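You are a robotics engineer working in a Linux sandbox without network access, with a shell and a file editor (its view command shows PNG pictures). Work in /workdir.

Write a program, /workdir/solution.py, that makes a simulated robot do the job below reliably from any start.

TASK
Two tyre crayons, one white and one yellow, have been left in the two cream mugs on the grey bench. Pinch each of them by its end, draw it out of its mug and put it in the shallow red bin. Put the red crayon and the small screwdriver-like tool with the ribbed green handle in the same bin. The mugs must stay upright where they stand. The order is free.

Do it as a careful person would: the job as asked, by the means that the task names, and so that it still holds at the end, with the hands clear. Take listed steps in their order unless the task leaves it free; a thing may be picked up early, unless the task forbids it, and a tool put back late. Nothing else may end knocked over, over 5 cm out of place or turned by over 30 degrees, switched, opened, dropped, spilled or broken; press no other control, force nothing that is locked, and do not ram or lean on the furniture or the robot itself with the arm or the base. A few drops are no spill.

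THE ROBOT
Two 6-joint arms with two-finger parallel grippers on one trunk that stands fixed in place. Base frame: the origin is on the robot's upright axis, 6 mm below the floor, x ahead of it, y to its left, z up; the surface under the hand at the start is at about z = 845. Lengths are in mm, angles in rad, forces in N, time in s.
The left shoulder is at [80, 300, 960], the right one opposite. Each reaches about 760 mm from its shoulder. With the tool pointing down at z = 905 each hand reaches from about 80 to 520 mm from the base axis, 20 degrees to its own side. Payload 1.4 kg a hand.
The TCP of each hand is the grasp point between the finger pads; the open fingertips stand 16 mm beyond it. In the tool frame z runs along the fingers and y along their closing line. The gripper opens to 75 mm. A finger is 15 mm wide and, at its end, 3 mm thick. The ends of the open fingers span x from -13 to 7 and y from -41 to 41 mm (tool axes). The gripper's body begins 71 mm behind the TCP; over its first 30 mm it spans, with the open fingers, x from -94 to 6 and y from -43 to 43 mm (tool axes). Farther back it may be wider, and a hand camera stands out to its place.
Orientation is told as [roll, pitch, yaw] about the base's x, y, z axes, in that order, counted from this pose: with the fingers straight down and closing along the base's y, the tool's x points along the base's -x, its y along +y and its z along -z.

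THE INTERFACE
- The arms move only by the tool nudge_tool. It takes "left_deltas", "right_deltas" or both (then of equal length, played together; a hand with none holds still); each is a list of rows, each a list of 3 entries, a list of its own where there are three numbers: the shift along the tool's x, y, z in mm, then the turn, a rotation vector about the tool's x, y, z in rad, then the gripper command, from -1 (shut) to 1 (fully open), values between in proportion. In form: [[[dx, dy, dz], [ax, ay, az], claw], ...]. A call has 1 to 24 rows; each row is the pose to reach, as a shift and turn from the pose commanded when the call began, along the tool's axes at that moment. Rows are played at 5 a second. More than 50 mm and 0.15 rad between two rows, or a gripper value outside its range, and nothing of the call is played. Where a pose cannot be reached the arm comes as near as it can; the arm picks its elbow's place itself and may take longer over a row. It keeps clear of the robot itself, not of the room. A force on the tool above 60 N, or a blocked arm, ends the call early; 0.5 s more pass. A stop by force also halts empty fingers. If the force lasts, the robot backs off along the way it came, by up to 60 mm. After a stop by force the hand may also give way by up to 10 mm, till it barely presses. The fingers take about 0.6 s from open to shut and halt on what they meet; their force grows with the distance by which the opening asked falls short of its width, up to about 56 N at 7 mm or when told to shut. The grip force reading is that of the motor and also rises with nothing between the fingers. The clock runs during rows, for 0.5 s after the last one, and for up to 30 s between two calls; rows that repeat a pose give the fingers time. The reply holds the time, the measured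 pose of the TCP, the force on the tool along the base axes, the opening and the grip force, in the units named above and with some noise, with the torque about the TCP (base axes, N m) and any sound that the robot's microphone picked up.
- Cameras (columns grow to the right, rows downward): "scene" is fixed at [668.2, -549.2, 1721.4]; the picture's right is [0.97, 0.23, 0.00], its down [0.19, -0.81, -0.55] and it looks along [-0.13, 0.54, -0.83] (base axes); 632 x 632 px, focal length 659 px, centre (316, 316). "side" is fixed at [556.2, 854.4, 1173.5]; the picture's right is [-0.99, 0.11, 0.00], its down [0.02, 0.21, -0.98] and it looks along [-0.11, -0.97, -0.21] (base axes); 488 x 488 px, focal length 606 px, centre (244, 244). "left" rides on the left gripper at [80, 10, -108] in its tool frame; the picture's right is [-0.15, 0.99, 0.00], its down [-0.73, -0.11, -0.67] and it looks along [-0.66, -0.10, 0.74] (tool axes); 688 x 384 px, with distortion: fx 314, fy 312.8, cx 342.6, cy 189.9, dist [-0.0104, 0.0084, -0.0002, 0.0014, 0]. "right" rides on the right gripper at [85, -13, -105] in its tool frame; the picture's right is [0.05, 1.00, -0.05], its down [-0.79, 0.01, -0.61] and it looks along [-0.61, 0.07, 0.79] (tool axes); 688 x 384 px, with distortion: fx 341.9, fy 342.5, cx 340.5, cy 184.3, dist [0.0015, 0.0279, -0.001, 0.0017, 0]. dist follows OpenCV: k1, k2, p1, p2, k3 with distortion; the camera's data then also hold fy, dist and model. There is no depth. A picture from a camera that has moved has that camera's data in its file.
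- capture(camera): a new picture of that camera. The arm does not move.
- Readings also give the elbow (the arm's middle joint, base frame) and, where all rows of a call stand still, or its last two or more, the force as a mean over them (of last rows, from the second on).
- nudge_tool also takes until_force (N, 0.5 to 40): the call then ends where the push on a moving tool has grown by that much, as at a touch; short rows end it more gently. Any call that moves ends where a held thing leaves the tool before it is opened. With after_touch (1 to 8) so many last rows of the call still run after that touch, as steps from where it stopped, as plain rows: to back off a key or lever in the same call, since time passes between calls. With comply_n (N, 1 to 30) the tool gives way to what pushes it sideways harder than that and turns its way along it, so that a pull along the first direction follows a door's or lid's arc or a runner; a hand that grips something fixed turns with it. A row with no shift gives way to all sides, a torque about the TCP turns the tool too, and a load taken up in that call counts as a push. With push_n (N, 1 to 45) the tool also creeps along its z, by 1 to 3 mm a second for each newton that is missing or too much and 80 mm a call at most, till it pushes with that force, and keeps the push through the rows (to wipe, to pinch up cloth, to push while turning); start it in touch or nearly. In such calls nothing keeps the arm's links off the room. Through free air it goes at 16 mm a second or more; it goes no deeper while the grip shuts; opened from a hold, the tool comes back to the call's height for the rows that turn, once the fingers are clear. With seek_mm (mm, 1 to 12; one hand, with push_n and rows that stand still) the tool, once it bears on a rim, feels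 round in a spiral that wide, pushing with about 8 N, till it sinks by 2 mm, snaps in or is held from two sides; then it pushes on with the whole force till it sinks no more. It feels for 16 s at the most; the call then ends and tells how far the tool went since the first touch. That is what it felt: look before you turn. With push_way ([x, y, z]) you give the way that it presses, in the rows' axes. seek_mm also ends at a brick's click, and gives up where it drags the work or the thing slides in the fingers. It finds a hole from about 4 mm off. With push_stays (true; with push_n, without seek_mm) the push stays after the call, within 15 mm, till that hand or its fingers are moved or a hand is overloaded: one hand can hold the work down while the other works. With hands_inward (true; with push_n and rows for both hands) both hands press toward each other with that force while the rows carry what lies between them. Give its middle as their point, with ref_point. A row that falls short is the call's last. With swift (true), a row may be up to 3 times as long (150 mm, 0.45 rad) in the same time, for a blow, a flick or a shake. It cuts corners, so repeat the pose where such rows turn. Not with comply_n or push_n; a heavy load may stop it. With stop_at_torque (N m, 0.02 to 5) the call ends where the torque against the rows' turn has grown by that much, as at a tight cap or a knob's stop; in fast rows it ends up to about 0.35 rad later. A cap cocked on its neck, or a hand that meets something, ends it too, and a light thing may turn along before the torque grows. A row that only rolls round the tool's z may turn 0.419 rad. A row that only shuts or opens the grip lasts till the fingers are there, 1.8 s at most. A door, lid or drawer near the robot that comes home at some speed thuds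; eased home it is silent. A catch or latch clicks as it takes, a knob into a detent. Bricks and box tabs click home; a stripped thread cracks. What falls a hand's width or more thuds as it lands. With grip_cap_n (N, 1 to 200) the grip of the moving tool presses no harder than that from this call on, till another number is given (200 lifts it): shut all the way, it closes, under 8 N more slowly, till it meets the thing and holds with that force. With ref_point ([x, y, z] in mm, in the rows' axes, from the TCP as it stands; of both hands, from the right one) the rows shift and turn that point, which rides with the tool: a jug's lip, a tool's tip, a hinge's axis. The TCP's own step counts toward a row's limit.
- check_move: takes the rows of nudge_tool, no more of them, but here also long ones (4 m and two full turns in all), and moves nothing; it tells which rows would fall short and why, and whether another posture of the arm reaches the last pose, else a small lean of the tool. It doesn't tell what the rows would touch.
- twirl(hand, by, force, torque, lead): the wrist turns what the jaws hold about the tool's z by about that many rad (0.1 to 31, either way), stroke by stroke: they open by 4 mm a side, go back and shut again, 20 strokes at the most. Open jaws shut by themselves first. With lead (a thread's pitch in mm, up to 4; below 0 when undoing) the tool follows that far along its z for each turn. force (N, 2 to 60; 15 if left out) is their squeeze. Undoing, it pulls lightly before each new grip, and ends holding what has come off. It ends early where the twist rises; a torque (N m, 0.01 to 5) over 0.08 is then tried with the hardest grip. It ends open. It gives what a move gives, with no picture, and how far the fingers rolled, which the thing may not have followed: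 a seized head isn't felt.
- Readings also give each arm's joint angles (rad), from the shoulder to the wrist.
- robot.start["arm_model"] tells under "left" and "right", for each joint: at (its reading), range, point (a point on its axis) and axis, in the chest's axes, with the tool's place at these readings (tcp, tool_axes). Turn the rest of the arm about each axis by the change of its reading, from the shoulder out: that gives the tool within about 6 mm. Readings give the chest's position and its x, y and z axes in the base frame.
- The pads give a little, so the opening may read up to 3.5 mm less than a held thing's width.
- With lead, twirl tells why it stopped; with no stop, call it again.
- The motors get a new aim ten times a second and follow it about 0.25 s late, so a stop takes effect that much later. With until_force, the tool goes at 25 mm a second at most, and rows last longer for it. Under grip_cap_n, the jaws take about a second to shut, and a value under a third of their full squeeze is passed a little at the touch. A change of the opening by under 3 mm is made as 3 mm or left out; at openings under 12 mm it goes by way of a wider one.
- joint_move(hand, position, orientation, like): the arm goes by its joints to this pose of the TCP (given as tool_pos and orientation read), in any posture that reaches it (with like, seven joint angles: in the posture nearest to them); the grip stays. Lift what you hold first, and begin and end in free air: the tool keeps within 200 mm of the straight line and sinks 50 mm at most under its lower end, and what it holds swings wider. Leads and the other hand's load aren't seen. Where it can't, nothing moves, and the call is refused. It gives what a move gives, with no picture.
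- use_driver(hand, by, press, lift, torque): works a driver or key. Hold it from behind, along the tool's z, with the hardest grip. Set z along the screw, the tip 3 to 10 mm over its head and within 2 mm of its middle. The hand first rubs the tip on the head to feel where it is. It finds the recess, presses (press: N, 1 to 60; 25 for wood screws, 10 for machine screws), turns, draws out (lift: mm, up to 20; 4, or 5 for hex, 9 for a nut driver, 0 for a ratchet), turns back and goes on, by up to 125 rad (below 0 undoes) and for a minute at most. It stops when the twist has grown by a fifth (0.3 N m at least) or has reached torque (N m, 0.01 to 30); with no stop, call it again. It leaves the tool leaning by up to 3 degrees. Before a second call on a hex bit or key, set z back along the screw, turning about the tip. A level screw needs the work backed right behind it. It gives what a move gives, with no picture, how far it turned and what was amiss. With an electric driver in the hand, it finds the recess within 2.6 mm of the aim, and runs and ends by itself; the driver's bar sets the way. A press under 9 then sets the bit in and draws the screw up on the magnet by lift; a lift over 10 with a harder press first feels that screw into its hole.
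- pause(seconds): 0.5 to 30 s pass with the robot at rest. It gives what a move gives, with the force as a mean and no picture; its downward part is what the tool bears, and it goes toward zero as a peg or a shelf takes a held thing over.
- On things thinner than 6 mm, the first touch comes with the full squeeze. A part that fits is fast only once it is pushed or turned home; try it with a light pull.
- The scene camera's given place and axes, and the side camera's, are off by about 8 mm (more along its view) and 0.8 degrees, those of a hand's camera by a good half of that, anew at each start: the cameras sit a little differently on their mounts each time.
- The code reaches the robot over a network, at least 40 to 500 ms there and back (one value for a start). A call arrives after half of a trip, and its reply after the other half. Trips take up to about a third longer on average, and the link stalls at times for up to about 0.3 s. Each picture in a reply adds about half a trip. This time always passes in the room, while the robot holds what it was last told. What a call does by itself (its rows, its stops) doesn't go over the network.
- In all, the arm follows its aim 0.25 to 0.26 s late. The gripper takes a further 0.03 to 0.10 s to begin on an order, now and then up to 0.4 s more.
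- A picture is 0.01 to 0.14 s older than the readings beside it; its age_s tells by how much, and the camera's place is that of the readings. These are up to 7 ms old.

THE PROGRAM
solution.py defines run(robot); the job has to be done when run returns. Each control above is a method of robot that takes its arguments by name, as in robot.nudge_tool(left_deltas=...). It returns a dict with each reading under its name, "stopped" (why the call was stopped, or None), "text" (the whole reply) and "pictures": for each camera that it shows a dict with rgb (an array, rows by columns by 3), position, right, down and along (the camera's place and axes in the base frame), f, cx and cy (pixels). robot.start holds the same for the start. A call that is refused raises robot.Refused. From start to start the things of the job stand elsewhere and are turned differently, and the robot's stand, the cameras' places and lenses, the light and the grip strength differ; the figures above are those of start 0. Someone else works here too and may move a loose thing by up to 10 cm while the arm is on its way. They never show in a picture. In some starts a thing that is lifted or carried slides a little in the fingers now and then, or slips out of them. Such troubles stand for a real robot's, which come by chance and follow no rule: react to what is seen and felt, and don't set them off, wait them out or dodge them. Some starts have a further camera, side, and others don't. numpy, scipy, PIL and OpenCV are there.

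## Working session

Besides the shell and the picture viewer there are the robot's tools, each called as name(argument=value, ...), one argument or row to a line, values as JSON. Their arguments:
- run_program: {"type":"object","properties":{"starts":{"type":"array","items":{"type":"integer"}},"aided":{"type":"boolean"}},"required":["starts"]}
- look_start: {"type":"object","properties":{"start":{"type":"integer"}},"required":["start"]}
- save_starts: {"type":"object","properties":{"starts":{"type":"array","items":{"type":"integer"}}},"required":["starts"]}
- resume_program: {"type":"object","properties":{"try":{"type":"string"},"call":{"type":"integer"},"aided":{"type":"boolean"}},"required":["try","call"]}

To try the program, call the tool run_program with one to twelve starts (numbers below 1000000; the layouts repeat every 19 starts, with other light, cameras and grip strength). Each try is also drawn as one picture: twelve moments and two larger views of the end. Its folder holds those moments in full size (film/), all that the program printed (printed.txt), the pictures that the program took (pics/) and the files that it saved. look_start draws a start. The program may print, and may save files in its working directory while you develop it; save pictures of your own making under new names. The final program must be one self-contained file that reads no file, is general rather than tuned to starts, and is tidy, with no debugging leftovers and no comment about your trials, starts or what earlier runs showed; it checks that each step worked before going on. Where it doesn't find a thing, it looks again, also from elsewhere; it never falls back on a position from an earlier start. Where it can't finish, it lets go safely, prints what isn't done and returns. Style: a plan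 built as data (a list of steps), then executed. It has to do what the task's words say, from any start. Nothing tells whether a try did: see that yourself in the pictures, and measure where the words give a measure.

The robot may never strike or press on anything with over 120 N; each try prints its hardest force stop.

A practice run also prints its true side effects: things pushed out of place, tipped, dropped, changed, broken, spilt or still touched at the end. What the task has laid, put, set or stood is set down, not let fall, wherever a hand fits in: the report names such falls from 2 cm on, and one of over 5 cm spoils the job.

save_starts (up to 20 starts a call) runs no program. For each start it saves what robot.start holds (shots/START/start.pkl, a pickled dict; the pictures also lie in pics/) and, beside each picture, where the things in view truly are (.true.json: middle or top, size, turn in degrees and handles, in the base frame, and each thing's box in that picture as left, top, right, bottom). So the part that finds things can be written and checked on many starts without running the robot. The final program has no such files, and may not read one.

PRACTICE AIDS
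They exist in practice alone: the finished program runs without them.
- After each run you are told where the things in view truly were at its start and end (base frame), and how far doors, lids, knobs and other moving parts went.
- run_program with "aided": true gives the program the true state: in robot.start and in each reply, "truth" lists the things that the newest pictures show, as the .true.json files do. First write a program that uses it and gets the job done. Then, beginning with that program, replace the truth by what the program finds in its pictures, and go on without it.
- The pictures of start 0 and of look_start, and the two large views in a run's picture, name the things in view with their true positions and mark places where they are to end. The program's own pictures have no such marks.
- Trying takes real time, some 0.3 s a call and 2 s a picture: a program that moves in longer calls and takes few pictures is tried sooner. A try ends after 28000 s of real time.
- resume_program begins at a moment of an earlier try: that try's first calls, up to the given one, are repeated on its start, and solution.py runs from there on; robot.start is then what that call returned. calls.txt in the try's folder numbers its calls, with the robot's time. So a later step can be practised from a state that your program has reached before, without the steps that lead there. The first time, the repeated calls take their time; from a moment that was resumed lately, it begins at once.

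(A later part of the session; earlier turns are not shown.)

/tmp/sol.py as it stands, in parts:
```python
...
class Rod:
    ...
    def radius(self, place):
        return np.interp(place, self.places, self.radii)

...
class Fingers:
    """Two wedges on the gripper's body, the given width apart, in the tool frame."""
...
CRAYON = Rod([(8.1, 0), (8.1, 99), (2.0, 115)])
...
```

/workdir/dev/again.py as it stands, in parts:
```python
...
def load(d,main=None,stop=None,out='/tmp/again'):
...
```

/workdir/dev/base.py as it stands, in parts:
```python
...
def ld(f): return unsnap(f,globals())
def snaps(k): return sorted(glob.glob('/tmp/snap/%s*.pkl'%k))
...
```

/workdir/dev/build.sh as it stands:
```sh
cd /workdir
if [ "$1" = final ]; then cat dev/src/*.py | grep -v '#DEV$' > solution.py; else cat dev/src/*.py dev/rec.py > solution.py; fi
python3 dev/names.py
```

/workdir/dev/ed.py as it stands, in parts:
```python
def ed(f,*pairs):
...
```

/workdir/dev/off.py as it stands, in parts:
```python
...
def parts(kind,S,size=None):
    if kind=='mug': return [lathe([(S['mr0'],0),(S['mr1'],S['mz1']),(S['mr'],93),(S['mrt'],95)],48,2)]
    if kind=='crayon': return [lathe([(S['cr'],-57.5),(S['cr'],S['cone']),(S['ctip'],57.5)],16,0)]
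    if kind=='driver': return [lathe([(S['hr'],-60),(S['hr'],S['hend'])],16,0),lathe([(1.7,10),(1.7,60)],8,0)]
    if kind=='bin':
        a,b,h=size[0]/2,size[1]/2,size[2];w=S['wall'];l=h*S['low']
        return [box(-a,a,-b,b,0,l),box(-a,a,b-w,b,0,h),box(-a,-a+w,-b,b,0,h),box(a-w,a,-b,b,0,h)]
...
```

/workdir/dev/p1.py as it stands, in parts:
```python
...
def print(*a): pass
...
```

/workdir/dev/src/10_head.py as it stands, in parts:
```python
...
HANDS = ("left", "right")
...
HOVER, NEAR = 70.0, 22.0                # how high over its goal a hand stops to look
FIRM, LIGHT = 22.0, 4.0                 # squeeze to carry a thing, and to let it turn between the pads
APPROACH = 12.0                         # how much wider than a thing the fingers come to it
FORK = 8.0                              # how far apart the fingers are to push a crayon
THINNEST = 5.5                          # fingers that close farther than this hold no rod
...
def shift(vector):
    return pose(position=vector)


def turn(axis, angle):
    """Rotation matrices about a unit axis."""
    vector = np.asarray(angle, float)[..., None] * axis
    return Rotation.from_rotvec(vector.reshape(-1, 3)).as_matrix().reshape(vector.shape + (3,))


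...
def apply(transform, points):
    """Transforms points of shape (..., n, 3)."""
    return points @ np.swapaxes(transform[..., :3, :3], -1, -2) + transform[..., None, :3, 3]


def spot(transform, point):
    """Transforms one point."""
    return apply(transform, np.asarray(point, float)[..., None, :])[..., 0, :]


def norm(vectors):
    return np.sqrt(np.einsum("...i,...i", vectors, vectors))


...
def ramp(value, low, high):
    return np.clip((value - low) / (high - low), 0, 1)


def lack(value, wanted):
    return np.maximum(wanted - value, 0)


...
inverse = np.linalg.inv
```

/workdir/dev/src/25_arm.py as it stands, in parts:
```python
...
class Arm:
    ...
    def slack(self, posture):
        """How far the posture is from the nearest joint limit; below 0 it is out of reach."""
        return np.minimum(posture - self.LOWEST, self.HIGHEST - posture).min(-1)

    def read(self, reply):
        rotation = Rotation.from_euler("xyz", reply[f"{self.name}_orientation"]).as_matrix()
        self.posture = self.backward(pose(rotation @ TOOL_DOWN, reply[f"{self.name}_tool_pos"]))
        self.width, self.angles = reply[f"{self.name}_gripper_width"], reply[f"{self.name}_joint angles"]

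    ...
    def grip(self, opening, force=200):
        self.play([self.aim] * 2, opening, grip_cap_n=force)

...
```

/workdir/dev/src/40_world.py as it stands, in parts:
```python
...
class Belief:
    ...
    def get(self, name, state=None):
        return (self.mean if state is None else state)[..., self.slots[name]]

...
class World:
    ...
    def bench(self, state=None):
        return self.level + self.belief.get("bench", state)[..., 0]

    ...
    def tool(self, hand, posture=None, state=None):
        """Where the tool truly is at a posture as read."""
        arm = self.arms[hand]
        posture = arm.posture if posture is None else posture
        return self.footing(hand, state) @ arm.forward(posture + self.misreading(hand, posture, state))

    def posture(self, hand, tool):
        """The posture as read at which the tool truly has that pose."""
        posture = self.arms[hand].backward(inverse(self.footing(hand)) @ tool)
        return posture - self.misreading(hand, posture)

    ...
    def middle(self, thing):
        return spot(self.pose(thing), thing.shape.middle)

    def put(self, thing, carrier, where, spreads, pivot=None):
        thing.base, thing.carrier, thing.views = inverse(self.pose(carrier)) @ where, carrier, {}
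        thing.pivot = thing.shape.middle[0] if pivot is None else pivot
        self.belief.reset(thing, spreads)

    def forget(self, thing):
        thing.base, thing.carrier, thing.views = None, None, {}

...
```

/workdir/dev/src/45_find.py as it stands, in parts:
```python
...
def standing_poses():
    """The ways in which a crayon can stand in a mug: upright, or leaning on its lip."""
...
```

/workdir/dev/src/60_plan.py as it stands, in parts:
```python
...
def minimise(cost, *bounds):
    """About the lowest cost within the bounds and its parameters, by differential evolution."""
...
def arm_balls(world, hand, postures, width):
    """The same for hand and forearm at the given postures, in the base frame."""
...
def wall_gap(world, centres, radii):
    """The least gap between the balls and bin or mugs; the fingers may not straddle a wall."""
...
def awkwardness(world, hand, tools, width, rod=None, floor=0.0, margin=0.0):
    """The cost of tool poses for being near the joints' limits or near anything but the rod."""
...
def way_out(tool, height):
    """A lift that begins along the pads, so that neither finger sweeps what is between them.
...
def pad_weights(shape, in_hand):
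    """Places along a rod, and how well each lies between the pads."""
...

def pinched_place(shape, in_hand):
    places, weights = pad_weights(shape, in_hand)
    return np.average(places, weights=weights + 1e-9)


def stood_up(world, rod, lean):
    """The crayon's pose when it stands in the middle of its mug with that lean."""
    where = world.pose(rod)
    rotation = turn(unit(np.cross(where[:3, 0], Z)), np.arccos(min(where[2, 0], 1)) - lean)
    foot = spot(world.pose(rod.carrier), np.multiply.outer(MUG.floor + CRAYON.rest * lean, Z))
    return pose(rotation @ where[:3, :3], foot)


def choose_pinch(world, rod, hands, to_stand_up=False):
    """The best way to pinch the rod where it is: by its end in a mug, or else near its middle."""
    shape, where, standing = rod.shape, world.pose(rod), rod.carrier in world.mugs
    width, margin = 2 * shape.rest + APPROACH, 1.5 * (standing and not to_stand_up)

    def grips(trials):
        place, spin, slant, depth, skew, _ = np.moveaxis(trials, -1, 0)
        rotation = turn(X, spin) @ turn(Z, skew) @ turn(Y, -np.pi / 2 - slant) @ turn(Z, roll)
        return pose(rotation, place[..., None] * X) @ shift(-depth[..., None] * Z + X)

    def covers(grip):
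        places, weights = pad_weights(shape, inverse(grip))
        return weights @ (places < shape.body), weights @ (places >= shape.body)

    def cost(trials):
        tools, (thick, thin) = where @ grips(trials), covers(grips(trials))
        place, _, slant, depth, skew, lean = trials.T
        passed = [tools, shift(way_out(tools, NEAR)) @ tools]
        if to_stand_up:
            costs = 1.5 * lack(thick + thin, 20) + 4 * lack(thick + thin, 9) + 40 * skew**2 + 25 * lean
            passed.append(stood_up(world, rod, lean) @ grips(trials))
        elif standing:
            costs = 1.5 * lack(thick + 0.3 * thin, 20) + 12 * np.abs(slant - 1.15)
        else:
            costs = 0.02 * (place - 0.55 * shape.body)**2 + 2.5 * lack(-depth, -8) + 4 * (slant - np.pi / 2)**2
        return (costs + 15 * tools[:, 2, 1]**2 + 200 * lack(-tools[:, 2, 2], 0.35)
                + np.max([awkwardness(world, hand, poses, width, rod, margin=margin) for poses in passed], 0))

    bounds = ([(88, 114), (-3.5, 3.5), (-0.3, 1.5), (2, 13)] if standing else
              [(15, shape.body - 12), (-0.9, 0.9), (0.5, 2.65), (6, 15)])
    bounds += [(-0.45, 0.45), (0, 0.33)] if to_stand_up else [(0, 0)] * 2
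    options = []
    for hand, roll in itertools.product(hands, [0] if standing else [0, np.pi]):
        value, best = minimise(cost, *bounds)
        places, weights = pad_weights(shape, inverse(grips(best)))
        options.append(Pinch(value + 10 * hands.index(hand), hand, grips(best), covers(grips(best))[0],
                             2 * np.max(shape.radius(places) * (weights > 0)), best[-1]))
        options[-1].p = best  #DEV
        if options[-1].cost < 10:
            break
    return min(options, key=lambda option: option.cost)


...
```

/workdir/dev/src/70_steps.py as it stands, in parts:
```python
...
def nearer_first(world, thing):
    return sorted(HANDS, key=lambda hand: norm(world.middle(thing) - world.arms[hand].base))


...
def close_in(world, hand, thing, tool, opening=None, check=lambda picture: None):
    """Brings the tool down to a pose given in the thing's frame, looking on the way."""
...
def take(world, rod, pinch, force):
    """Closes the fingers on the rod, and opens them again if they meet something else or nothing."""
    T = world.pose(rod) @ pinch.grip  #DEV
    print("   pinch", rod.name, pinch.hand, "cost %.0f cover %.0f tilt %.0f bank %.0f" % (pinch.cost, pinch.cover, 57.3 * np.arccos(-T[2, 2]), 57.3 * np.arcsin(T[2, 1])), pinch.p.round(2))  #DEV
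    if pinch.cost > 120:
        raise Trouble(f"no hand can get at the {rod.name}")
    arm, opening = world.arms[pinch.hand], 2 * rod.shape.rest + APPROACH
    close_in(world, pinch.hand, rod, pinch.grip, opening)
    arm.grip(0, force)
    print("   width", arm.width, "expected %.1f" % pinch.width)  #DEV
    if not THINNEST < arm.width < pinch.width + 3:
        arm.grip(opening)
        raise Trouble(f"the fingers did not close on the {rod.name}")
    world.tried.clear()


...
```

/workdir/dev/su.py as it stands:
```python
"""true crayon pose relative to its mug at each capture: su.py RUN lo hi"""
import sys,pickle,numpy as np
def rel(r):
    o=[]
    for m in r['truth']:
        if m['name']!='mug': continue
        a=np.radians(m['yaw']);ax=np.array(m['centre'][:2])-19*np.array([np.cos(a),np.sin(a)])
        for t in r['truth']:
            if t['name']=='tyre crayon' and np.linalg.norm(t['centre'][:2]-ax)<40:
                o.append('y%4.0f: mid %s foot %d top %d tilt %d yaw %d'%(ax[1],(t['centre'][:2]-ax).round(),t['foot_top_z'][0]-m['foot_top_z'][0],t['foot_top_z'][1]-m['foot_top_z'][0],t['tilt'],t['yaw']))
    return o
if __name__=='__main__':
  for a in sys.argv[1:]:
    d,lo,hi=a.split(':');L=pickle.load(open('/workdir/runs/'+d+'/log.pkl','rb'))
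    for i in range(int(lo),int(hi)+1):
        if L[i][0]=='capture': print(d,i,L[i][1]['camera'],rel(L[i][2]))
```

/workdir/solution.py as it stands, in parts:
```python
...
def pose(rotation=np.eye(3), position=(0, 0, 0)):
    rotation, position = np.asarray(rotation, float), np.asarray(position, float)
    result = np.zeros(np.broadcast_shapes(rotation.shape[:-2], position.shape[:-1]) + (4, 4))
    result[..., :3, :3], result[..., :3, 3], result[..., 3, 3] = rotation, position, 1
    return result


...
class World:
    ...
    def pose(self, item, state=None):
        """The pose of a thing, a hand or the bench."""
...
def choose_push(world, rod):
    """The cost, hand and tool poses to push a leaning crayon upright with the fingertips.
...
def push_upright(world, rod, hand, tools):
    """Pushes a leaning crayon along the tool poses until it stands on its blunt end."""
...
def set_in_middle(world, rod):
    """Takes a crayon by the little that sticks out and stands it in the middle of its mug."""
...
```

```bash
cd /workdir && cat runs/021_start41/printed.txt; cat runs/021_start3/printed.txt; python3 dev/tr.py 021_start3 | grep -v -E "settle|watch|view" | cut -c1-150 | head -60; for r in 018_start41 019_start41 020_start41 020_start22 020_start48; do echo $r; tail -5 runs/$r/printed.txt; done
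```

```text
stand_up: the right mug has moved
Not done: the green tool is not in the bin.
Not done: the red crayon is not in the bin.
Not done: the yellow crayon is not in the bin.
Not done: the white crayon is not in the bin.
stand_up: the left mug has moved
Not done: the green tool is not in the bin.
Not done: the red crayon is not in the bin.
Not done: the yellow crayon is not in the bin.
Not done: the white crayon is not in the bin.
13 fingers left [0.99 0.99 0.99] [ 0.94 2.86 -1.33]
20 fingers right [0.96 0.98 0.96] [ 1.1 -0.83 -7.78]
42 in mug white crayon merit 41 lean 32 foot r 24 4
42 EST [-6 -1] yaw -158 @172 true mid [-5 -2] foot 5 top 113 tilt 61 yaw -161
42 push left cost 3 [-0.03 0.9 ]
85 in mug white crayon merit 40 lean 31 foot r 23 4
85 EST [1 9] yaw 131 @172 true mid [1 6] foot 6 top 114 tilt 78 yaw 128
85 push left cost 4 [0.05 0.94]
110 stand_up: the left mug has moved
119 in mug white crayon merit 43 lean 33 foot r 25 4
119 EST [0 8] yaw 129 @173 true mid [1 6] foot 6 top 114 tilt 78 yaw 128
119 push left cost 4 [0.05 0.96]
156 in mug white crayon merit 41 lean 33 foot r 25 4
156 EST [-1 8] yaw 126 @173 true mid [1 6] foot 6 top 114 tilt 78 yaw 128
156 push left cost 5 [0.08 0.96]
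183 in mug white crayon merit 41 lean 31 foot r 23 4
183 EST [-0 8] yaw 130 @173 true mid [0 6] foot 6 top 114 tilt 78 yaw 129
183 push left cost 3 [0.05 0.94]
227 in mug white crayon merit 42 lean 33 foot r 25 4
227 EST [0 8] yaw 129 @173 true mid [0 6] foot 6 top 114 tilt 78 yaw 129
227 push left cost 4 [0.05 0.94]
260 in mug white crayon merit 43 lean 33 foot r 25 4
260 EST [-0 8] yaw 130 @172 true mid [0 6] foot 6 top 114 tilt 77 yaw 129
268 in mug yellow crayon merit 63 lean 35 foot r 29 4
268 EST [1 6] yaw 119 @-163 true mid [1 6] foot 5 top 113 tilt 61 yaw 116
268 push left cost 2 [0 0.87]
268 push right cost 1 [1.57 0.7 ]
302 in mug yellow crayon merit 71 lean 0 foot r 26 4
302 EST [ 13 -22] yaw -95 @-164 true mid [ 14 -21] foot 7 top 122 tilt 90 yaw 38
302 push left cost 6 [-1.62 1.2 ]
302 push right cost 0 [-1.57 0.7 ]
302 pinch yellow crayon right cost 2 cover 4 tilt 45 bank -1 [103.46 -0.61 0.79 8.53 0.04 0 ]
324 width 14.9 expected 16.2
333 width 14.8
344 in mug yellow crayon merit 72 lean 0 foot r 2 4
344 EST [-0 2] yaw -97 @-164 true mid [1 3] foot 7 top 122 tilt 90 yaw 28
344 Not done: the green tool is not in the bin.
344 Not done: the red crayon is not in the bin.
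344 Not done: the yellow crayon is not in the bin.
344 Not done: the white crayon is not in the bin.
018_start41
wait 0.9 0.0 tyr[672, 153, 902] mug[675, 134, 890]
up 0.9 0.1 tyr[672, 153, 902] mug[675, 134, 890]
up 0.9 0.0 tyr[672, 153, 902] mug[675, 134, 890]
up 0.9 0.1 tyr[672, 153, 902] mug[675, 134, 890]
wait 0.9 0.1 tyr[672, 153, 902] mug[675, 134, 890]
019_start41
28 28.1 0.1 tyr[660, 161, 901][847.0, 955.0] mug[665, 143, 890][842.0, 937.0]
17 17.0 0.1 tyr[660, 158, 901][847.0, 955.0] mug[665, 143, 890][842.0, 937.0]
13 12.9 0.1 tyr[660, 158, 901][847.0, 955.0] mug[665, 143, 890][842.0, 937.0]
9 8.0 0.1 tyr[682, 157, 901][847.0, 955.0] mug[684, 138, 890][842.0, 937.0]
4 3.6 0.0 tyr[682, 157, 901][847.0, 955.0] mug[684, 138, 890][842.0, 937.0]
020_start41
stand_up: the right mug has moved
stand_up: the right mug has moved
stand_up: the right mug has moved
Not done: the yellow crayon is not in the bin.
Not done: the white crayon is not in the bin.
020_start22
stand_up: the right mug has moved
lay: the white crayon has shifted in the fingers
020_start48
stand_up: the left mug has moved
stand_up: the left mug is not to be seen where it was
stand_up: the left mug is not to be seen where it was
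stand_up: the left mug is not to be seen where it was
Not done: the white crayon is not in the bin.
```

```bash
cd /workdir && python3 - <<'E'
import pickle,numpy as np
L=pickle.load(open('runs/021_start41/log.pkl','rb'))
print([ (t['name'],t['centre']) for t in L[0][2]['truth']])
last=None
for i,(k,kw,r) in enumerate(L):
    c=[tuple(int(x) for x in t['centre']) for t in r.get('truth',[]) if 'crayon' in t['name']]
    c=tuple(sorted(x for x in c if x[1]<-100))
    if c and c!=last: print(i,k,c,r.get('right_gripper_width')); last=c
E
```

```text
[('tyre crayon', [542.0, 252.0, 851.0]), ('parts bin', [465.0, 38.0, 867.0]), ('tyre crayon', [659.0, 161.0, 901.0]), ('valve core driver', [548.0, -351.0, 853.0]), ('tyre crayon', [479.0, -168.0, 901.0]), ('mug', [665.0, 143.0, 890.0]), ('mug', [492.0, -158.0, 890.0]), ('funnel', [415.0, -481.0, 905.0]), ('brake disc', [580.0, 520.0, 865.0]), ('motor oil bottle', [605.0, -515.0, 954.0]), ('lid', [605.0, -515.0, 1058.0]), ('oil filter', [775.0, -167.0, 889.0]), ('shop rag', [452.0, -706.0, 844.0]), ('oil can', [798.0, -466.0, 935.0]), ('oil filter', [827.0, -303.0, 889.0])]
0 start ((479, -168, 901),) 75.0
124 nudge_tool ((484, -176, 903),) 8.8
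126 nudge_tool ((490, -189, 907),) 8.8
128 nudge_tool ((483, -175, 901),) 8.8
152 nudge_tool ((487, -182, 904),) 7.5
154 nudge_tool ((492, -193, 907),) 7.5
156 nudge_tool ((497, -203, 907),) 7.5
157 capture ((497, -204, 907),) None
195 nudge_tool ((493, -199, 910),) 15.5
197 nudge_tool ((491, -192, 912),) 15.5
199 nudge_tool ((488, -187, 912),) 15.5
201 nudge_tool ((486, -181, 912),) 15.5
203 nudge_tool ((487, -180, 907),) 15.5
```

```bash
cd /workdir/dev && cp -r src src_v3push && cat ed.py base.py cones.py && ls /tmp/snap | head -30; python3 - <<'E'
from ed import ed
ed('10','FORK = 8.0                              # how far apart the fingers are to push a crayon\n','')
ed('60',('def choose_push','@dataclass\nclass Laying'),'')
ed('70',('def push_upright','def set_in_middle'),'',
'''        cost, hand, tools = choose_push(world, rod)
        if cost < 50 and world.pose(rod)[2, 0] < 0.995:
            push_upright(world, rod, hand, tools)
        else:
            set_in_middle(world, rod)
''','''        set_in_middle(world, rod)
''')
E
cd .. && sh dev/build.sh && grep -n "FORK\|push" solution.py
```

```text
def ed(f,*pairs):
    import glob
    p=glob.glob('/workdir/dev/src/%s*'%f)[0];s=open(p).read()
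    for a,b in zip(pairs[::2],pairs[1::2]):
        if isinstance(a,tuple):
            i=s.index(a[0]);j=s.index(a[1],i+1) if a[1] else len(s);s=s[:i]+b+s[j:]
        else:
            assert s.count(a)==1,(s.count(a),a);s=s.replace(a,b)
    open(p,'w').write(s)
import sys,pickle,glob,json,time,os
os.environ['OMP_NUM_THREADS']=os.environ['OPENBLAS_NUM_THREADS']='1'
sys.path.insert(0,'/workdir/dev')
from mont import mont
from snap import unsnap
src=''.join(open(f).read() for f in sorted(glob.glob('/workdir/dev/src/*.py')))
open('/tmp/sol.py','w').write(src)
exec(compile(src,'/tmp/sol.py','exec'))
cv2.setNumThreads(1)
np.set_printoptions(precision=2,suppress=True,linewidth=190)
from multiprocessing import Pool
def ld(f): return unsnap(f,globals())
def snaps(k): return sorted(glob.glob('/tmp/snap/%s*.pkl'%k))
def true_in_mug(w,mug,tr):
    for T in tr[::-1]:
        for m in T:
            if m['name']!='mug': continue
            a=np.radians(m['yaw']);ax=np.array(m['centre'][:2])-19*np.array([np.cos(a),np.sin(a)])
            if norm(ax-w.pose(mug)[:2,3])>40: continue
            for t in T:
                if t['name']=='tyre crayon' and norm(t['centre'][:2]-ax)<40: return t['centre'][:2]-ax,t['yaw'],t['foot_top_z'][1]-m['foot_top_z'][0]
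import sys,glob,re,pickle,numpy as np
for d in sorted(sum((glob.glob('/workdir/runs/%s*'%a) for a in sys.argv[1:]),[])):
    try: N=open(d+'/notes.txt').read().split('\n')
    except OSError: continue
    L=None
    for j,l in enumerate(N):
        if 'pinch' not in l or 'crayon' not in l or 'red' in l: continue
        p=np.array(l.split('[')[1].strip(']').split(),float)
        if p[0]<106: continue
        W=[]
        for m in N[j+1:]:
            if 'in mug' in m or 'pinch' in m: break
            if ' width' in m: W.append((int(m[:3]),float(m.split()[2])))
        if not W: continue
        L=L or pickle.load(open(d+'/log.pkl','rb'))
        def mv(a,b):
            A,B=([np.array(t['centre']) for t in L[i][2].get('truth',[]) if t['name']=='mug'] for i in(a,b))
            return max([x for x in (np.linalg.norm(u-v) for u in A for v in B) if x<90]+[-1])
        print(d[-11:].lstrip('/'),re.search('cost.*bank \S+',l)[0],p[[0,2,3,4,5]] if len(p)>5 else p,[w for _,w in W[:2]+W[2:][-1:]],'mug %.0f %.0f'%(mv(W[0][0]-1,W[0][0]),mv(W[0][0],W[-1][0])))
bin_016_start12_223.pkl
bin_016_start12_313.pkl
bin_016_start12_358.pkl
bin_016_start12_398.pkl
bin_016_start19_092.pkl
bin_016_start19_182.pkl
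bin_016_start19_212.pkl
bin_016_start19_246.pkl
bin_016_start21_130.pkl
bin_016_start21_250.pkl
bin_016_start21_285.pkl
bin_016_start21_326.pkl
bin_016_start27_129.pkl
bin_016_start27_209.pkl
bin_016_start27_243.pkl
bin_016_start27_280.pkl
bin_016_start28_081.pkl
bin_016_start28_172.pkl
bin_016_start28_204.pkl
bin_016_start28_256.pkl
bin_016_start3_159.pkl
bin_016_start3_290.pkl
bin_016_start3_329.pkl
bin_016_start3_372.pkl
lay_016_start12_197.pkl
lay_016_start12_292.pkl
lay_016_start12_342.pkl
lay_016_start12_371.pkl
lay_016_start19_065.pkl
lay_016_start19_161.pkl
1664 lines
```

```bash
cd /workdir/dev && ls; cat su.py; python3 -c "
import json,glob
print(open(glob.glob('/workdir/shots/41/pics/*scene*.true.json')[0]).read()[:1500])"
```

```text
003_start13.cams
003_start13.e
003_start4.cams
003_start4.e
003_start7.cams
003_start7.e
a.png
again.py
base.py
build.sh
bund.py
bund2.py
bund3.py
c1.py
calls.py
cmds.py
col.py
cones.py
ed.py
exp2.py
exp3.py
exp4.py
exp5.py
exp6.py
exp7.py
expbase.py
kin.py
m0.png
m1.png
m1.py
m2.png
m2.py
m3.png
m3.py
mont.py
names.py
off.py
p1.py
pic.py
rec.py
replay.py
snap.py
src
src_bak1
src_v1
src_v2
src_v3push
su.py
su_plan.py
sut.sh
t1.py
t2.py
t3.py
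t4.py
t5.py
t6.py
t7.py
t8.py
tr.py
upto.py
"""true crayon pose relative to its mug at each capture: su.py RUN lo hi"""
import sys,pickle,numpy as np
def rel(r):
    o=[]
    for m in r['truth']:
        if m['name']!='mug': continue
        a=np.radians(m['yaw']);ax=np.array(m['centre'][:2])-19*np.array([np.cos(a),np.sin(a)])
        for t in r['truth']:
            if t['name']=='tyre crayon' and np.linalg.norm(t['centre'][:2]-ax)<40:
                o.append('y%4.0f: mid %s foot %d top %d tilt %d yaw %d'%(ax[1],(t['centre'][:2]-ax).round(),t['foot_top_z'][0]-m['foot_top_z'][0],t['foot_top_z'][1]-m['foot_top_z'][0],t['tilt'],t['yaw']))
    return o
if __name__=='__main__':
  for a in sys.argv[1:]:
    d,lo,hi=a.split(':');L=pickle.load(open('/workdir/runs/'+d+'/log.pkl','rb'))
    for i in range(int(lo),int(hi)+1):
        if L[i][0]=='capture': print(d,i,L[i][1]['camera'],rel(L[i][2]))
{"time_s": 0.0, "things": [{"name": "tyre crayon", "centre": [542.0, 252.0, 851.0], "size": [115.0, 15.0, 17.0], "yaw": -133.0, "tilt": 0, "foot_top_z": [842.0, 859.0], "box": [420, 224, 476, 249]}, {"name": "parts bin", "centre": [465.0, 38.0, 867.0], "size": [158.0, 108.0, 49.0], "yaw": 99.0, "tilt": 0, "foot_top_z": [842.0, 891.0], "box": [325, 254, 411, 356]}, {"name": "tyre crayon", "centre": [659.0, 161.0, 901.0], "size": [115.0, 15.0, 17.0], "yaw": -178.0, "tilt": 61, "foot_top_z": [847.0, 955.0], "box": [494, 242, 515, 269]}, {"name": "valve core driver", "centre": [548.0, -351.0, 853.0], "size": [120.0, 22.0, 22.0], "yaw": -6.0, "tilt": 0, "foot_top_z": [842.0, 864.0], "box": [286, 520, 377, 575]}, {"name": "tyre crayon", "centre": [479.0, -168.0, 901.0], "size": [115.0, 15.0, 17.0], "yaw": 116.0, "tilt": 61, "foot_top_z": [847.0, 955.0], "box": [325, 354, 339, 406]}, {"name":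 "mug", "centre": [665.0, 143.0, 890.0], "size": [116.0, 78.0, 95.0], "yaw": -86.0, "tilt": 0, "foot_top_z": [842.0, 937.0], "handles": [[669.0, 90.0, 898.0]], "box": [482, 236, 544, 311]}, {"name": "mug", "centre": [492.0, -158.0, 890.0], "size": [116.0, 78.0, 95.0], "yaw": 52.0, "tilt": 0, "foot_top_z": [842.0, 937.0], "handles": [[525.0, -116.0, 898.0]], "box": [304, 358, 381, 442]}, {"name": "funnel", "centre": [415.0, -481.0, 905.0], "size": [135.0, 115.0, 125.0], "yaw": 69.0, "tilt": 0, "foot_top_z": [842.0, 967.0], "box": [128, 568, 232, 632]}, {"name": "brake disc", "centre": [580.0, 520
```

```bash
cd /workdir/dev && cat > hard.py <<'E'
exec(open('/workdir/dev/base.py').read())
def cases(maxtop=116):
    out=[];P=standing_poses();mid=spot(P,57.5*X);yaw=np.arctan2(P[:,1,0],P[:,0,0]);top=apply(P,CRAYON.parts[0])[...,2].max(1)
    for s in range(60):
        T=json.load(open(glob.glob('/workdir/shots/%d/pics/*scene*.true.json'%s)[0]))['things']
        for m in T:
            if m['name']!='mug': continue
            a=np.radians(m['yaw']);ax=np.array(m['centre'][:2])-19*np.array([np.cos(a),np.sin(a)])
            for t in T:
                if t['name']=='tyre crayon' and norm(t['centre'][:2]-ax)<40 and t['tilt']>30:
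                    tp=t['foot_top_z'][1]-m['foot_top_z'][0]
                    if tp>maxtop: continue
                    c=norm(mid[:,:2]-(t['centre'][:2]-ax))+30*np.abs(np.exp(1j*yaw)-np.exp(1j*np.radians(t['yaw'])))+np.abs(top-tp)
                    out.append((s,ax,a,P[c.argmin()],tp))
    return out
def setup(c):
    w=ld(snaps('lay_016_start19_065')[0])
    w=w[0] if isinstance(w,(tuple,list)) else w
    w.tried=[];w.clutter=None
    for t in w.things: w.forget(t)
    s,ax,a,P,tp=c;mug=w.mugs[0];rod=w.rods['white crayon']
    w.put(mug,None,pose(turn(Z,a),[*ax,w.bench()]),np.zeros(6));w.put(rod,mug,w.pose(mug)@P,np.zeros(6))
    return w,mug,rod
def gap(w,hand,T,width):
    return wall_gap(w,*arm_balls(w,hand,w.posture(hand,T[None]),width))[0]
def one(c):
    w,mug,rod=setup(c);o='%2d %s lean %.0f head %4.0f'%(c[0],c[1].round(),57.3*np.arccos(c[3][2,0]),57.3*np.arctan2(c[3][1,0],c[3][0,0]))
    p=choose_pinch(w,rod,nearer_first(w,mug),True);T=w.pose(rod)@p.grip
    return o+' | %s cost %3.0f cover %4.1f gap %.1f tilt %.0f %s'%(p.hand[0],p.cost,p.cover,gap(w,p.hand,T,p.opening if hasattr(p,'opening') else 28.2),57.3*np.arccos(-T[2,2]),p.p.round(2))
if __name__=='__main__':
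    with Pool(2) as P:
        for l in P.imap(one,cases()): print(l)
E
time python3 hard.py
```

```text
 0 [ 695. -104.] lean 30 head  -96 | r cost  24 cover  0.0 gap 4.0 tilt 70 [112.3   -0.97   1.5   11.82  -0.31   0.  ]
 1 [533. 253.] lean 30 head   68 | l cost  20 cover  0.0 gap 4.4 tilt 63 [114.    -3.43   0.6    5.29   0.3    0.  ]
 3 [664. 162.] lean 30 head -160 | l cost  19 cover  0.0 gap 4.5 tilt 67 [113.19  -2.82   0.67   6.63  -0.3    0.  ]
 3 [ 480. -173.] lean 30 head  115 | r cost  17 cover  0.0 gap 4.5 tilt 66 [113.99   3.25   0.63   6.01  -0.17   0.  ]
 8 [ 684. -203.] lean 30 head  111 | r cost  19 cover  0.0 gap 4.5 tilt 70 [113.05  -2.89   0.7    7.23  -0.26   0.05]
 9 [342. -82.] lean 31 head  -55 | r cost  20 cover  0.0 gap 4.0 tilt 69 [113.75  -2.95   0.68   6.91  -0.2    0.  ]
12 [664. 199.] lean 30 head  164 | l cost  25 cover  0.0 gap 4.5 tilt 64 [114.    -2.     0.91   9.74  -0.38   0.  ]
12 [ 670. -241.] lean 30 head  -80 | r cost  20 cover  0.0 gap 4.5 tilt 67 [113.24  -2.81   0.67   6.38  -0.31   0.  ]
13 [463. 225.] lean 27 head  116 | l cost  10 cover  0.4 gap 4.5 tilt 27 [106.32   0.     0.95  11.2    0.     0.  ]
17 [574. -87.] lean 30 head   59 | r cost  17 cover  0.0 gap 4.5 tilt 40 [110.06   0.01   1.21  11.73   0.16   0.  ]
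19 [ 695. -104.] lean 30 head  -93 | r cost  26 cover  0.0 gap 4.1 tilt 62 [114.    -1.9    0.9    9.67  -0.36   0.  ]
22 [664. 162.] lean 30 head -163 | l cost  20 cover  0.0 gap 4.5 tilt 67 [113.52  -2.79   0.68   6.93  -0.3    0.  ]
28 [463. 323.] lean 30 head  -41 | l cost  15 cover  0.0 gap 4.5 tilt 18 [106.51  -0.02   0.84  12.52   0.05   0.  ]
30 [507. 211.] lean 30 head   65 | l cost  18 cover  0.0 gap 4.5 tilt 65 [113.97  -3.35   0.62   5.72   0.25   0.  ]
35 [522. 243.] lean 30 head   97 | l cost  19 cover  0.0 gap 3.4 tilt 18 [112.05   0.13   0.82   9.    -0.05   0.  ]
39 [507.  -5.] lean 30 head  -77 | r cost  24 cover  0.0 gap 4.5 tilt 70 [114.    -2.25   0.89   9.52  -0.35   0.  ]
40 [483.  69.] lean 30 head -128 | l cost  17 cover  0.0 gap 4.5 tilt 67 [113.87  -3.28   0.66   6.17   0.16   0.  ]
41 [664. 162.] lean 30 head -176 | l cost  22 cover  0.0 gap 4.5 tilt 67 [114.    -2.7    0.7    7.04  -0.3    0.  ]
41 [ 480. -173.] lean 30 head  116 | r cost  17 cover  0.0 gap 4.5 tilt 66 [113.98   3.3    0.63   5.88  -0.19   0.  ]
48 [474. 413.] lean 30 head  176 | l cost  16 cover  0.1 gap 3.4 tilt 18 [104.78   0.02   0.83  12.36   0.05   0.  ]
52 [ 687. -218.] lean 33 head -110 | r cost  33 cover  0.0 gap 2.5 tilt 58 [112.68  -0.5    1.5   12.05  -0.34   0.  ]
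56 [455. 173.] lean 30 head   11 | l cost  17 cover  0.0 gap 4.5 tilt 67 [114.     3.23   0.65   6.53  -0.13   0.  ]
real	0m20.622s
user	0m38.459s
sys	0m1.047s
```

```bash
cd /workdir/dev && sed -i 's/+np.abs(top-tp)/+0.3*np.abs(mid[:,2]-t["centre"][2]+m["foot_top_z"][0])/' hard.py && cat > hard2.py <<'E'
__name__='x'
exec(open('/workdir/dev/hard.py').read())
__name__='__main__'
def best(w,rod,width,need,lo=88,skewmax=.45):
    shape,where=rod.shape,w.pose(rod)
    def grips(trials):
        place, spin, slant, depth, skew = np.moveaxis(trials, -1, 0)
        rotation = turn(X, spin) @ turn(Z, skew) @ turn(Y, -np.pi / 2 - slant)@turn(Z,roll)
        return pose(rotation, place[..., None] * X) @ shift(-depth[..., None] * Z + X)
    def parts(trials):
        g=grips(trials);pl,we=pad_weights(shape,inverse(g));th=we@(pl<shape.body);T=where@g
        po=w.posture(hand,T);sl=w.arms[hand].slack(po)-norm((w.tool(hand,po)-T)[:,:3,3])/200
        return wall_gap(w,*arm_balls(w,hand,po,width)),th,sl,T
    def cost(trials):
        g,th,sl,T=parts(trials)
        return -np.minimum(g,6)+2*lack(th,need)+100*lack(sl,0.03)+20*lack(-T[:,2,2],.35)+trials[:,4]**2*3+0.2*lack(-trials[:,0],-104)
    R=[]
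    for hand,roll in itertools.product(HANDS,(0,np.pi)):
        v,b=minimise(cost,(lo,114),(-3.5,3.5),(-.3,2.2),(2,15),(-skewmax,skewmax));g,th,sl,T=parts(b[None])
        R.append((v,'%s%d gap %4.1f cov %3.1f tilt %2.0f %s'%(hand[0],roll,g[0],th[0],57.3*np.arccos(-T[0,2,2]),b.round(1))))
    return min(R)[1]
def two(c):
    w,mug,rod=setup(c);o='%2d %s ln %.0f hd %4.0f'%(c[0],c[1].round(),57.3*np.arccos(c[3][2,0]),57.3*np.arctan2(c[3][1,0],c[3][0,0]))
    return o+' | '+best(w,rod,28,3)[:12]+' | '+best(w,rod,22,3)
with Pool(2) as P:
    for l in P.imap(two,cases()): print(l.replace('  ',' '))
E
time python3 hard2.py
```

```text
 0 [ 695. -104.] ln 35 hd -96 | r0 gap -3.0 | r0 gap -1.0 cov 3.5 tilt 67 [99.1 -0.6 1.7 15. -0.3]
 1 [533. 253.] ln 35 hd  68 | l3 gap -0.2 | l3 gap 3.3 cov 7.1 tilt 25 [88.  0.1 0.9 15. -0.3]
 3 [664. 162.] ln 35 hd -160 | l3 gap 6.0 | l3 gap -2.6 cov 6.7 tilt 35 [92.9 0.1 0.1 13.9 0.4]
 3 [ 480. -173.] ln 35 hd 118 | r3 gap 0.6 | r3 gap 2.7 cov 8.1 tilt 20 [88. -0.2 0.8 15.  0.2]
 8 [ 684. -203.] ln 33 hd 110 | r3 gap 6.0 | r0 gap -0.6 cov 3.0 tilt 59 [109.1  3.1  0.5  2.3 -0.1]
 9 [342. -82.] ln 35 hd -54 | r3 gap 2.2 | r3 gap 3.6 cov 6.6 tilt 23 [88. -0.2 0.9 15.  0.1]
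12 [664. 199.] ln 35 hd 164 | l0 gap -1.7 | l0 gap 0.5 cov 4.9 tilt 55 [90.3 -0.6 1.5 15. -0.4]
12 [ 670. -241.] ln 35 hd -80 | r3 gap 6.0 | r0 gap -3.1 cov 6.6 tilt 53 [104.1  3.2  0.3  3.6 -0.2]
13 [463. 225.] ln 35 hd 116 | l0 gap 6.0 | l0 gap 6.6 cov 5.3 tilt 47 [88. -0.  1.4 14.7 0. ]
17 [574. -87.] ln 35 hd  58 | r0 gap 6.0 | r0 gap 6.5 cov 4.9 tilt 47 [88.7 -0.1 1.4 14.8 0. ]
19 [ 695. -104.] ln 35 hd -94 | r0 gap -2.1 | r0 gap -0.5 cov 4.1 tilt 68 [98.1 -0.6 1.7 15. -0.4]
22 [664. 162.] ln 35 hd -162 | l3 gap 6.0 | l3 gap -2.6 cov 6.6 tilt 35 [93.3 0.2 0.1 13.6 0.4]
28 [463. 323.] ln 35 hd -40 | l0 gap 6.0 | l0 gap 6.5 cov 5.2 tilt 48 [89. -0.  1.5 14.8 -0. ]
30 [507. 211.] ln 35 hd  66 | l3 gap 1.9 | l3 gap 3.4 cov 7.0 tilt 24 [88.  0.3 0.9 15. -0.2]
35 [522. 243.] ln 35 hd  98 | l0 gap 6.0 | l0 gap 6.3 cov 4.9 tilt 52 [89.4 0.1 1.5 14.9 -0. ]
39 [507. -5.] ln 33 hd -78 | r3 gap 0.7 | r0 gap 2.6 cov 4.5 tilt 50 [88.1 -0.5 1.4 15. -0.1]
40 [483. 69.] ln 35 hd -128 | l3 gap 6.0 | l3 gap 1.7 cov 9.4 tilt 14 [88.  0.  0.6 15. -0.3]
41 [664. 162.] ln 35 hd -176 | l3 gap 5.5 | l0 gap -2.2 cov 4.3 tilt 47 [91.9 -0.7 1.2 15.  0. ]
41 [ 480. -173.] ln 35 hd 116 | r3 gap 6.1 | r3 gap 2.3 cov 8.8 tilt 9 [88. -0.  0.7 15.  0.2]
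48 [474. 413.] ln 35 hd 176 | l0 gap 6.0 | l0 gap 7.0 cov 5.0 tilt 50 [88.2 -0.  1.5 14.8 -0. ]
52 [ 687. -218.] ln 35 hd -110 | r0 gap 2.6 | r0 gap 4.3 cov 5.2 tilt 58 [88.1 -0.4 1.6 15. -0.4]
56 [455. 173.] ln 35 hd  10 | l3 gap 1.5 | l3 gap 3.0 cov 8.2 tilt 9 [88. -0.2 0.7 15.  0. ]
real	0m22.567s
user	0m41.642s
sys	0m2.098s
```

```bash
cd /workdir && python3 dev/cones.py 01 020 2>&1 | cut -c1-150
```

```text
/workdir/dev/cones.py:19: SyntaxWarning: invalid escape sequence '\S'
  print(d[-11:].lstrip('/'),re.search('cost.*bank \S+',l)[0],p[[0,2,3,4,5]] if len(p)>5 else p,[w for _,w in W[:2]+W[2:][-1:]],'mug %.0f %.0f'%(mv(W[0
013_start21 cost 2 cover 2 tilt 20 bank -2 [ 1.0915e+02  3.1500e+00 -3.0000e-02  2.3700e+00  6.0000e-02] [16.8, 16.4] mug 0 0
013_start21 cost 4 cover 2 tilt 25 bank 7 [107.66   1.09   0.62   4.18   0.27] [8.4, 7.6] mug 1 17
013_start21 cost 4 cover 2 tilt 23 bank -5 [107.76  -1.05   0.63   5.5   -0.34] [21.6, 0.0] mug 1 21
013_start21 cost 5 cover 2 tilt 19 bank 2 [108.09   0.95   0.61   3.7    0.36] [13.2, 0.0] mug 2 6
013_start21 cost 28 cover 0 tilt 35 bank -2 [ 1.1112e+02 -3.0000e-02  1.1500e+00  1.1840e+01  0.0000e+00] [10.8, 10.0] mug 0 0
013_start21 cost 2 cover 2 tilt 28 bank 0 [109.64  -2.74   0.19   2.19  -0.14] [15.8] mug 0 0
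013_start21 cost 2 cover 2 tilt 29 bank -0 [109.95  -2.63   0.21   2.    -0.17] [16.6] mug 0 0
013_start21 cost 2 cover 2 tilt 27 bank -0 [109.74  -2.75   0.14   2.02  -0.14] [17.0] mug 0 0
013_start21 cost 2 cover 2 tilt 27 bank 1 [109.73  -2.8    0.12   2.    -0.16] [16.0] mug 0 0
013_start30 cost 5 cover 3 tilt 19 bank -12 [110.41  -1.12   0.5    2.08  -0.37] [21.6, 0.2] mug 0 15
013_start30 cost 3 cover 2 tilt 42 bank -5 [110.44  -2.51   0.3    2.    -0.23] [4.6, 4.6] mug 11 34
014_start19 cost 19 cover 0 tilt 70 bank 21 [1.1048e+02 9.5000e-01 9.8900e+00 1.8000e-01 3.0000e-02] [9.4] mug 2 0
014_start19 cost 17 cover 0 tilt 70 bank 20 [110.56   0.96   9.93   0.18   0.  ] [3.8] mug 9 0
014_start19 cost 18 cover 0 tilt 70 bank 20 [109.82   1.18  10.81   0.19   0.  ] [15.4] mug 1 0
014_start19 cost 21 cover 0 tilt 70 bank 21 [111.09   1.36  11.29   0.22   0.  ] [15.4] mug 3 0
014_start21 cost 10 cover 1 tilt 57 bank 11 [107.92   0.79   8.5    0.16   0.  ] [16.4, 16.4] mug 0 0
014_start21 cost 16 cover 0 tilt 40 bank -12 [109.77   0.93   9.77  -0.24   0.  ] [12.4, 11.0] mug 0 0
014_start27 cost 21 cover 0 tilt 70 bank -24 [111.88   1.05  10.44  -0.16   0.  ] [0.0] mug 8 0
014_start27 cost 15 cover 0 tilt 61 bank -18 [110.59   0.79   8.53  -0.17   0.  ] [0.8] mug 8 0
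014_start27 cost 20 cover 0 tilt 70 bank -24 [111.2    1.23  11.31  -0.16   0.  ] [14.8, 8.0] mug 7 1
014_start30 cost 21 cover 0 tilt 70 bank -22 [111.72   1.32  11.47  -0.2    0.  ] [9.0, 9.0] mug 2 0
016_start12 cost 28 cover 0 tilt 69 bank 8 [1.14e+02 7.70e-01 8.25e+00 2.30e-01 1.00e-01] [9.7, 9.4] mug 8 15
016_start12 cost 15 cover 0 tilt 58 bank -18 [109.82   0.85   9.15  -0.24   0.  ] [0.0] mug 11 0
016_start12 cost 16 cover 0 tilt 54 bank -17 [109.16   0.98  10.3   -0.23   0.  ] [18.1, 5.7] mug 0 35
016_start12 cost 20 cover 0 tilt 70 bank 22 [111.47   1.09  10.54   0.18   0.  ] [7.6, 7.1] mug 1 1
016_start19 cost 18 cover 0 tilt 70 bank 23 [110.52   0.98  10.14   0.16   0.  ] [16.2, 7.7] mug 1 5
016_start21 cost 3 cover 4 tilt 30 bank 11 [108.47   0.39   2.01   0.13   0.  ] [14.6, 14.6] mug 0 0
016_start21 cost 13 cover 0 tilt 43 bank -13 [108.33   0.83   8.93  -0.24   0.  ] [12.4, 12.6] mug 0 0
016_start3 cost 19 cover 0 tilt 69 bank 16 [110.9    0.92   9.85   0.24   0.  ] [16.0, 7.0] mug 4 1
016_start3 cost 24 cover 0 tilt 58 bank -15 [112.12   1.39  11.71  -0.19   0.  ] [9.4, 8.6] mug 1 1
016_start3 cost 20 cover 0 tilt 70 bank -23 [111.78   1.07  10.59  -0.16   0.  ] [18.2] mug 4 0
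016_start3 cost 17 cover 0 tilt 70 bank -21 [109.47   1.11  10.68  -0.2    0.  ] [9.5, 8.8] mug 1 0
017_start38 cost 12 cover 1 tilt 70 bank -7 [106.83   0.84   8.96   0.33   0.  ] [12.9, 12.9, 12.9] mug 1 0
017_start38 cost 31 cover 0 tilt 69 bank 5 [114.     0.62   7.04  -0.23   0.23] [9.5, 9.0, 9.0] mug 1 1
017_start40 cost 33 cover 0 tilt 28 bank 1 [1.14e+02 8.90e-01 9.89e+00 4.20e-01 2.00e-02] [6.0, 5.5, 5.2] mug 5 0
017_start41 cost 28 cover 0 tilt 70 bank -5 [1.1399e+02 6.2000e-01 7.6600e+00 2.4000e-01 8.0000e-02] [0.0] mug 16 0
017_start41 cost 29 cover 0 tilt 69 bank -5 [113.95   0.6    7.54   0.17   0.15] [11.6, 10.4, 10.2] mug 2 0
017_start41 cost 39 cover 0 tilt 22 bank -4 [110.54   0.2   12.14   0.25   0.  ] [10.9, 10.4, 9.0] mug 6 0
017_start42 cost 6 cover 2 tilt 52 bank 8 [109.18   0.49   3.05  -0.12   0.  ] [14.0, 14.0, 14.0] mug 1 1
017_start42 cost 12 cover 0 tilt 47 bank 8 [106.49   1.19  10.87  -0.16   0.  ] [16.0, 16.0, 16.0] mug 1 0
```

```bash
cd /workdir/dev && python3 - <<'E'
from ed import ed
ed('10','APPROACH = 12.0                         # how much wider than a thing the fingers come to it\n',
'APPROACH, NARROW = 12.0, 8.0            # how much wider than a rod the fingers come to it, and where room is short\n')
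ed('60',('@dataclass\nclass Pinch','def pinched_place'),'''@dataclass
class Pinch:
    cost: float
    hand: str
    opening: float      # how far the fingers are open on the way there
    grip: np.ndarray    # the tool's pose in the rod's frame
    cover: float        # how long a piece of the rod's thick part lies between the pads
    width: float        # how thick the rod is there
    lean: float         # the lean that is left when the hand has stood the rod up


def pad_insets(shape, in_hand):
    """Places along a rod, how far each lies within the pads' edges, and how far to one side."""
    places = np.arange(0.5, shape.length)
    x, y, z = np.moveaxis(apply(in_hand, places[:, None] * X), -1, 0)
    insets = np.min([Fingers.edge - x, Fingers.places[-1] - z, z + 9,
                     0.73 * (x - np.interp(z, Fingers.places, Fingers.slant))], 0)
    return places, insets, y


def pad_weights(shape, in_hand):
    """Places along a rod, and how well each lies between the pads."""
    places, insets, _ = pad_insets(shape, in_hand)
    return places, ramp(insets, -1, 4)


def wedge(shape, in_hand):
    """How steeply the rod tapers into the pads where they meet it; a steep wedge is squeezed out."""
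    places, insets, aside = pad_insets(shape, in_hand)
    squares = [shape.radius(places + 2)**2 - lack(insets, short)**2 for short in (0, 4)]
    rim, within = (np.where(square > 0, np.sqrt(np.abs(square)) + [aside, -aside], -9).max(-1) for square in squares)
    return np.maximum((rim - within).max(0) / 4, lack(within.mean(0), 3))


''',
('def choose_pinch','@dataclass\nclass Laying'),'''def choose_pinch(world, rod, hands, to_stand_up=False):
    """The best way to pinch the rod where it is: by its end in a mug, or else near its middle."""
    shape, where, standing = rod.shape, world.pose(rod), rod.carrier in world.mugs
    opening = 2 * shape.rest + (NARROW if to_stand_up else APPROACH)
    margin = 1.5 * (standing and not to_stand_up)

    def grips(trials):
        place, spin, slant, depth, skew, _ = np.moveaxis(trials, -1, 0)
        rotation = turn(X, spin) @ turn(Z, skew) @ turn(Y, -np.pi / 2 - slant) @ turn(Z, roll)
        return pose(rotation, place[..., None] * X) @ shift(-depth[..., None] * Z + X)

    def covers(grip):
        places, weights = pad_weights(shape, inverse(grip))
        return weights @ (places < shape.body), weights @ (places >= shape.body)

    def cost(trials):
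        tools, (thick, thin) = where @ grips(trials), covers(grips(trials))
        place, _, slant, depth, skew, lean = trials.T
        passed = [tools, shift(way_out(tools, NEAR)) @ tools]
        if to_stand_up:
            costs = (100 * wedge(shape, inverse(grips(trials)))**2 + 0.5 * lack(thick + thin, 20)
                     + 20 * skew**2 + 25 * lean)
            passed.append(stood_up(world, rod, lean) @ grips(trials))
        elif standing:
            costs = 1.5 * lack(thick + 0.3 * thin, 20) + 12 * np.abs(slant - 1.15)
        else:
            costs = 0.02 * (place - 0.55 * shape.body)**2 + 2.5 * lack(-depth, -8) + 4 * (slant - np.pi / 2)**2
        return (costs + 15 * tools[:, 2, 1]**2 + 200 * lack(-tools[:, 2, 2], 0.35)
                + np.max([awkwardness(world, hand, poses, opening, rod, margin=margin) for poses in passed], 0))

    if to_stand_up:
        ranges = [[places, (-3.5, 3.5), (0, 1.7), (2, 15), (-0.45, 0.45), (0, 0.33)] for places in ((88, 100), (100, 114))]
    elif standing:
        ranges = [[(88, 114), (-3.5, 3.5), (-0.3, 1.5), (2, 13), (0, 0), (0, 0)]]
    else:
        ranges = [[(15, shape.body - 12), (-0.9, 0.9), (0.5, 2.65), (6, 15), (0, 0), (0, 0)]]
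    options = []
    for hand, roll, bounds in itertools.product(hands, [0] if margin else [0, np.pi], ranges):
        value, best = minimise(cost, *bounds)
        places, weights = pad_weights(shape, inverse(grips(best)))
        options.append(Pinch(value + 10 * hands.index(hand), hand, opening, grips(best), covers(grips(best))[0],
                             2 * np.max(shape.radius(places) * (weights > 0)), best[-1]))
        options[-1].p = np.append(best, wedge(shape, inverse(grips(best))))  #DEV
        if options[-1].cost < 10:
            break
    return min(options, key=lambda option: option.cost)


''')
ed('70','''    arm, opening = world.arms[pinch.hand], 2 * rod.shape.rest + APPROACH
    close_in(world, pinch.hand, rod, pinch.grip, opening)''','''    arm = world.arms[pinch.hand]
    close_in(world, pinch.hand, rod, pinch.grip, pinch.opening)''','        arm.grip(opening)\n        raise','        arm.grip(pinch.opening)\n        raise')
E
sed -i "s/p.p.round(2))/' '.join('%.2f'%v for v in p.p)+' bank %.0f'%(57.3*np.arcsin(T[2,1])))/" hard.py; time python3 hard.py
```

```text
 0 [ 695. -104.] lean 35 head  -96 | r cost  81 cover  0.0 gap 1.3 tilt 63 114.00 -0.66 1.57 15.00 -0.09 0.00 0.58 bank -16
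 1 [533. 253.] lean 35 head   68 | l cost  36 cover  0.0 gap 2.6 tilt 43 113.85 3.18 0.15 10.04 -0.01 0.02 0.42 bank 1
 3 [664. 162.] lean 35 head -160 | l cost  75 cover  0.0 gap 1.6 tilt 45 114.00 -1.13 0.88 11.13 -0.00 0.25 0.53 bank 31
 3 [ 480. -173.] lean 35 head  118 | r cost  41 cover  0.0 gap 2.6 tilt 22 113.84 -0.08 0.23 10.20 -0.00 0.30 0.43 bank 3
 8 [ 684. -203.] lean 33 head  110 | r cost  49 cover  0.0 gap 3.1 tilt 37 113.19 -1.45 0.43 10.96 0.00 0.33 0.46 bank 32
 9 [342. -82.] lean 35 head  -54 | r cost  37 cover  0.0 gap 2.5 tilt 22 113.90 -0.09 0.23 10.12 0.00 0.15 0.42 bank 3
12 [664. 199.] lean 35 head  164 | l cost  61 cover  0.0 gap 1.9 tilt 32 113.67 -0.58 1.01 11.42 -0.02 0.32 0.45 bank 17
12 [ 670. -241.] lean 35 head  -80 | r cost  71 cover  0.0 gap 2.1 tilt 40 114.00 -0.95 0.93 11.40 -0.05 0.32 0.59 bank 25
13 [463. 225.] lean 35 head  116 | l cost   9 cover  8.9 gap 4.5 tilt 39 88.98 0.00 1.29 13.45 -0.00 0.08 0.02 bank 0
17 [574. -87.] lean 35 head   58 | r cost  10 cover  9.0 gap 4.4 tilt 38 88.00 -0.10 1.28 13.43 -0.01 0.09 0.03 bank -3
19 [ 695. -104.] lean 35 head  -94 | r cost  90 cover  0.0 gap 1.2 tilt 64 114.00 -0.68 1.58 15.00 -0.13 0.00 0.62 bank -15
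22 [664. 162.] lean 35 head -162 | l cost  68 cover  0.0 gap 1.9 tilt 47 113.96 -1.06 1.02 11.36 -0.08 0.25 0.53 bank 26
28 [463. 323.] lean 35 head  -40 | l cost  11 cover 11.1 gap 3.8 tilt 39 89.52 0.00 1.29 12.64 0.00 0.07 0.00 bank 0
30 [507. 211.] lean 35 head   66 | l cost  42 cover  0.0 gap 2.5 tilt 22 113.38 0.07 0.23 10.62 -0.00 0.32 0.43 bank -2
35 [522. 243.] lean 35 head   98 | l cost  17 cover 12.7 gap 2.5 tilt 32 88.00 0.11 1.17 12.43 -0.01 0.17 0.03 bank 4
39 [507.  -5.] lean 33 head  -78 | r cost  40 cover  0.0 gap 2.6 tilt 32 113.81 -0.66 0.92 10.27 -0.01 0.16 0.44 bank 19
40 [483.  69.] lean 35 head -128 | l cost  42 cover  0.0 gap 2.6 tilt 24 113.43 0.17 0.20 10.54 0.00 0.33 0.42 bank -6
41 [664. 162.] lean 35 head -176 | l cost  65 cover  0.0 gap 2.5 tilt 39 114.00 -0.84 1.01 11.61 -0.10 0.33 0.61 bank 20
41 [ 480. -173.] lean 35 head  116 | r cost  40 cover  0.0 gap 2.6 tilt 24 113.81 -0.17 0.20 10.17 -0.00 0.26 0.42 bank 6
48 [474. 413.] lean 35 head  176 | l cost  16 cover  5.2 gap 2.5 tilt 21 91.27 -0.00 0.97 14.99 0.01 0.04 0.05 bank -1
52 [ 687. -218.] lean 35 head -110 | r cost  28 cover  5.4 gap 2.5 tilt 56 91.89 -0.36 1.55 14.70 -0.09 0.27 0.16 bank -7
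56 [455. 173.] lean 35 head   10 | l cost  39 cover  0.0 gap 2.6 tilt 22 113.94 -0.08 0.23 10.09 0.00 0.24 0.42 bank 3
real	1m25.133s
user	2m38.760s
sys	0m1.945s
```

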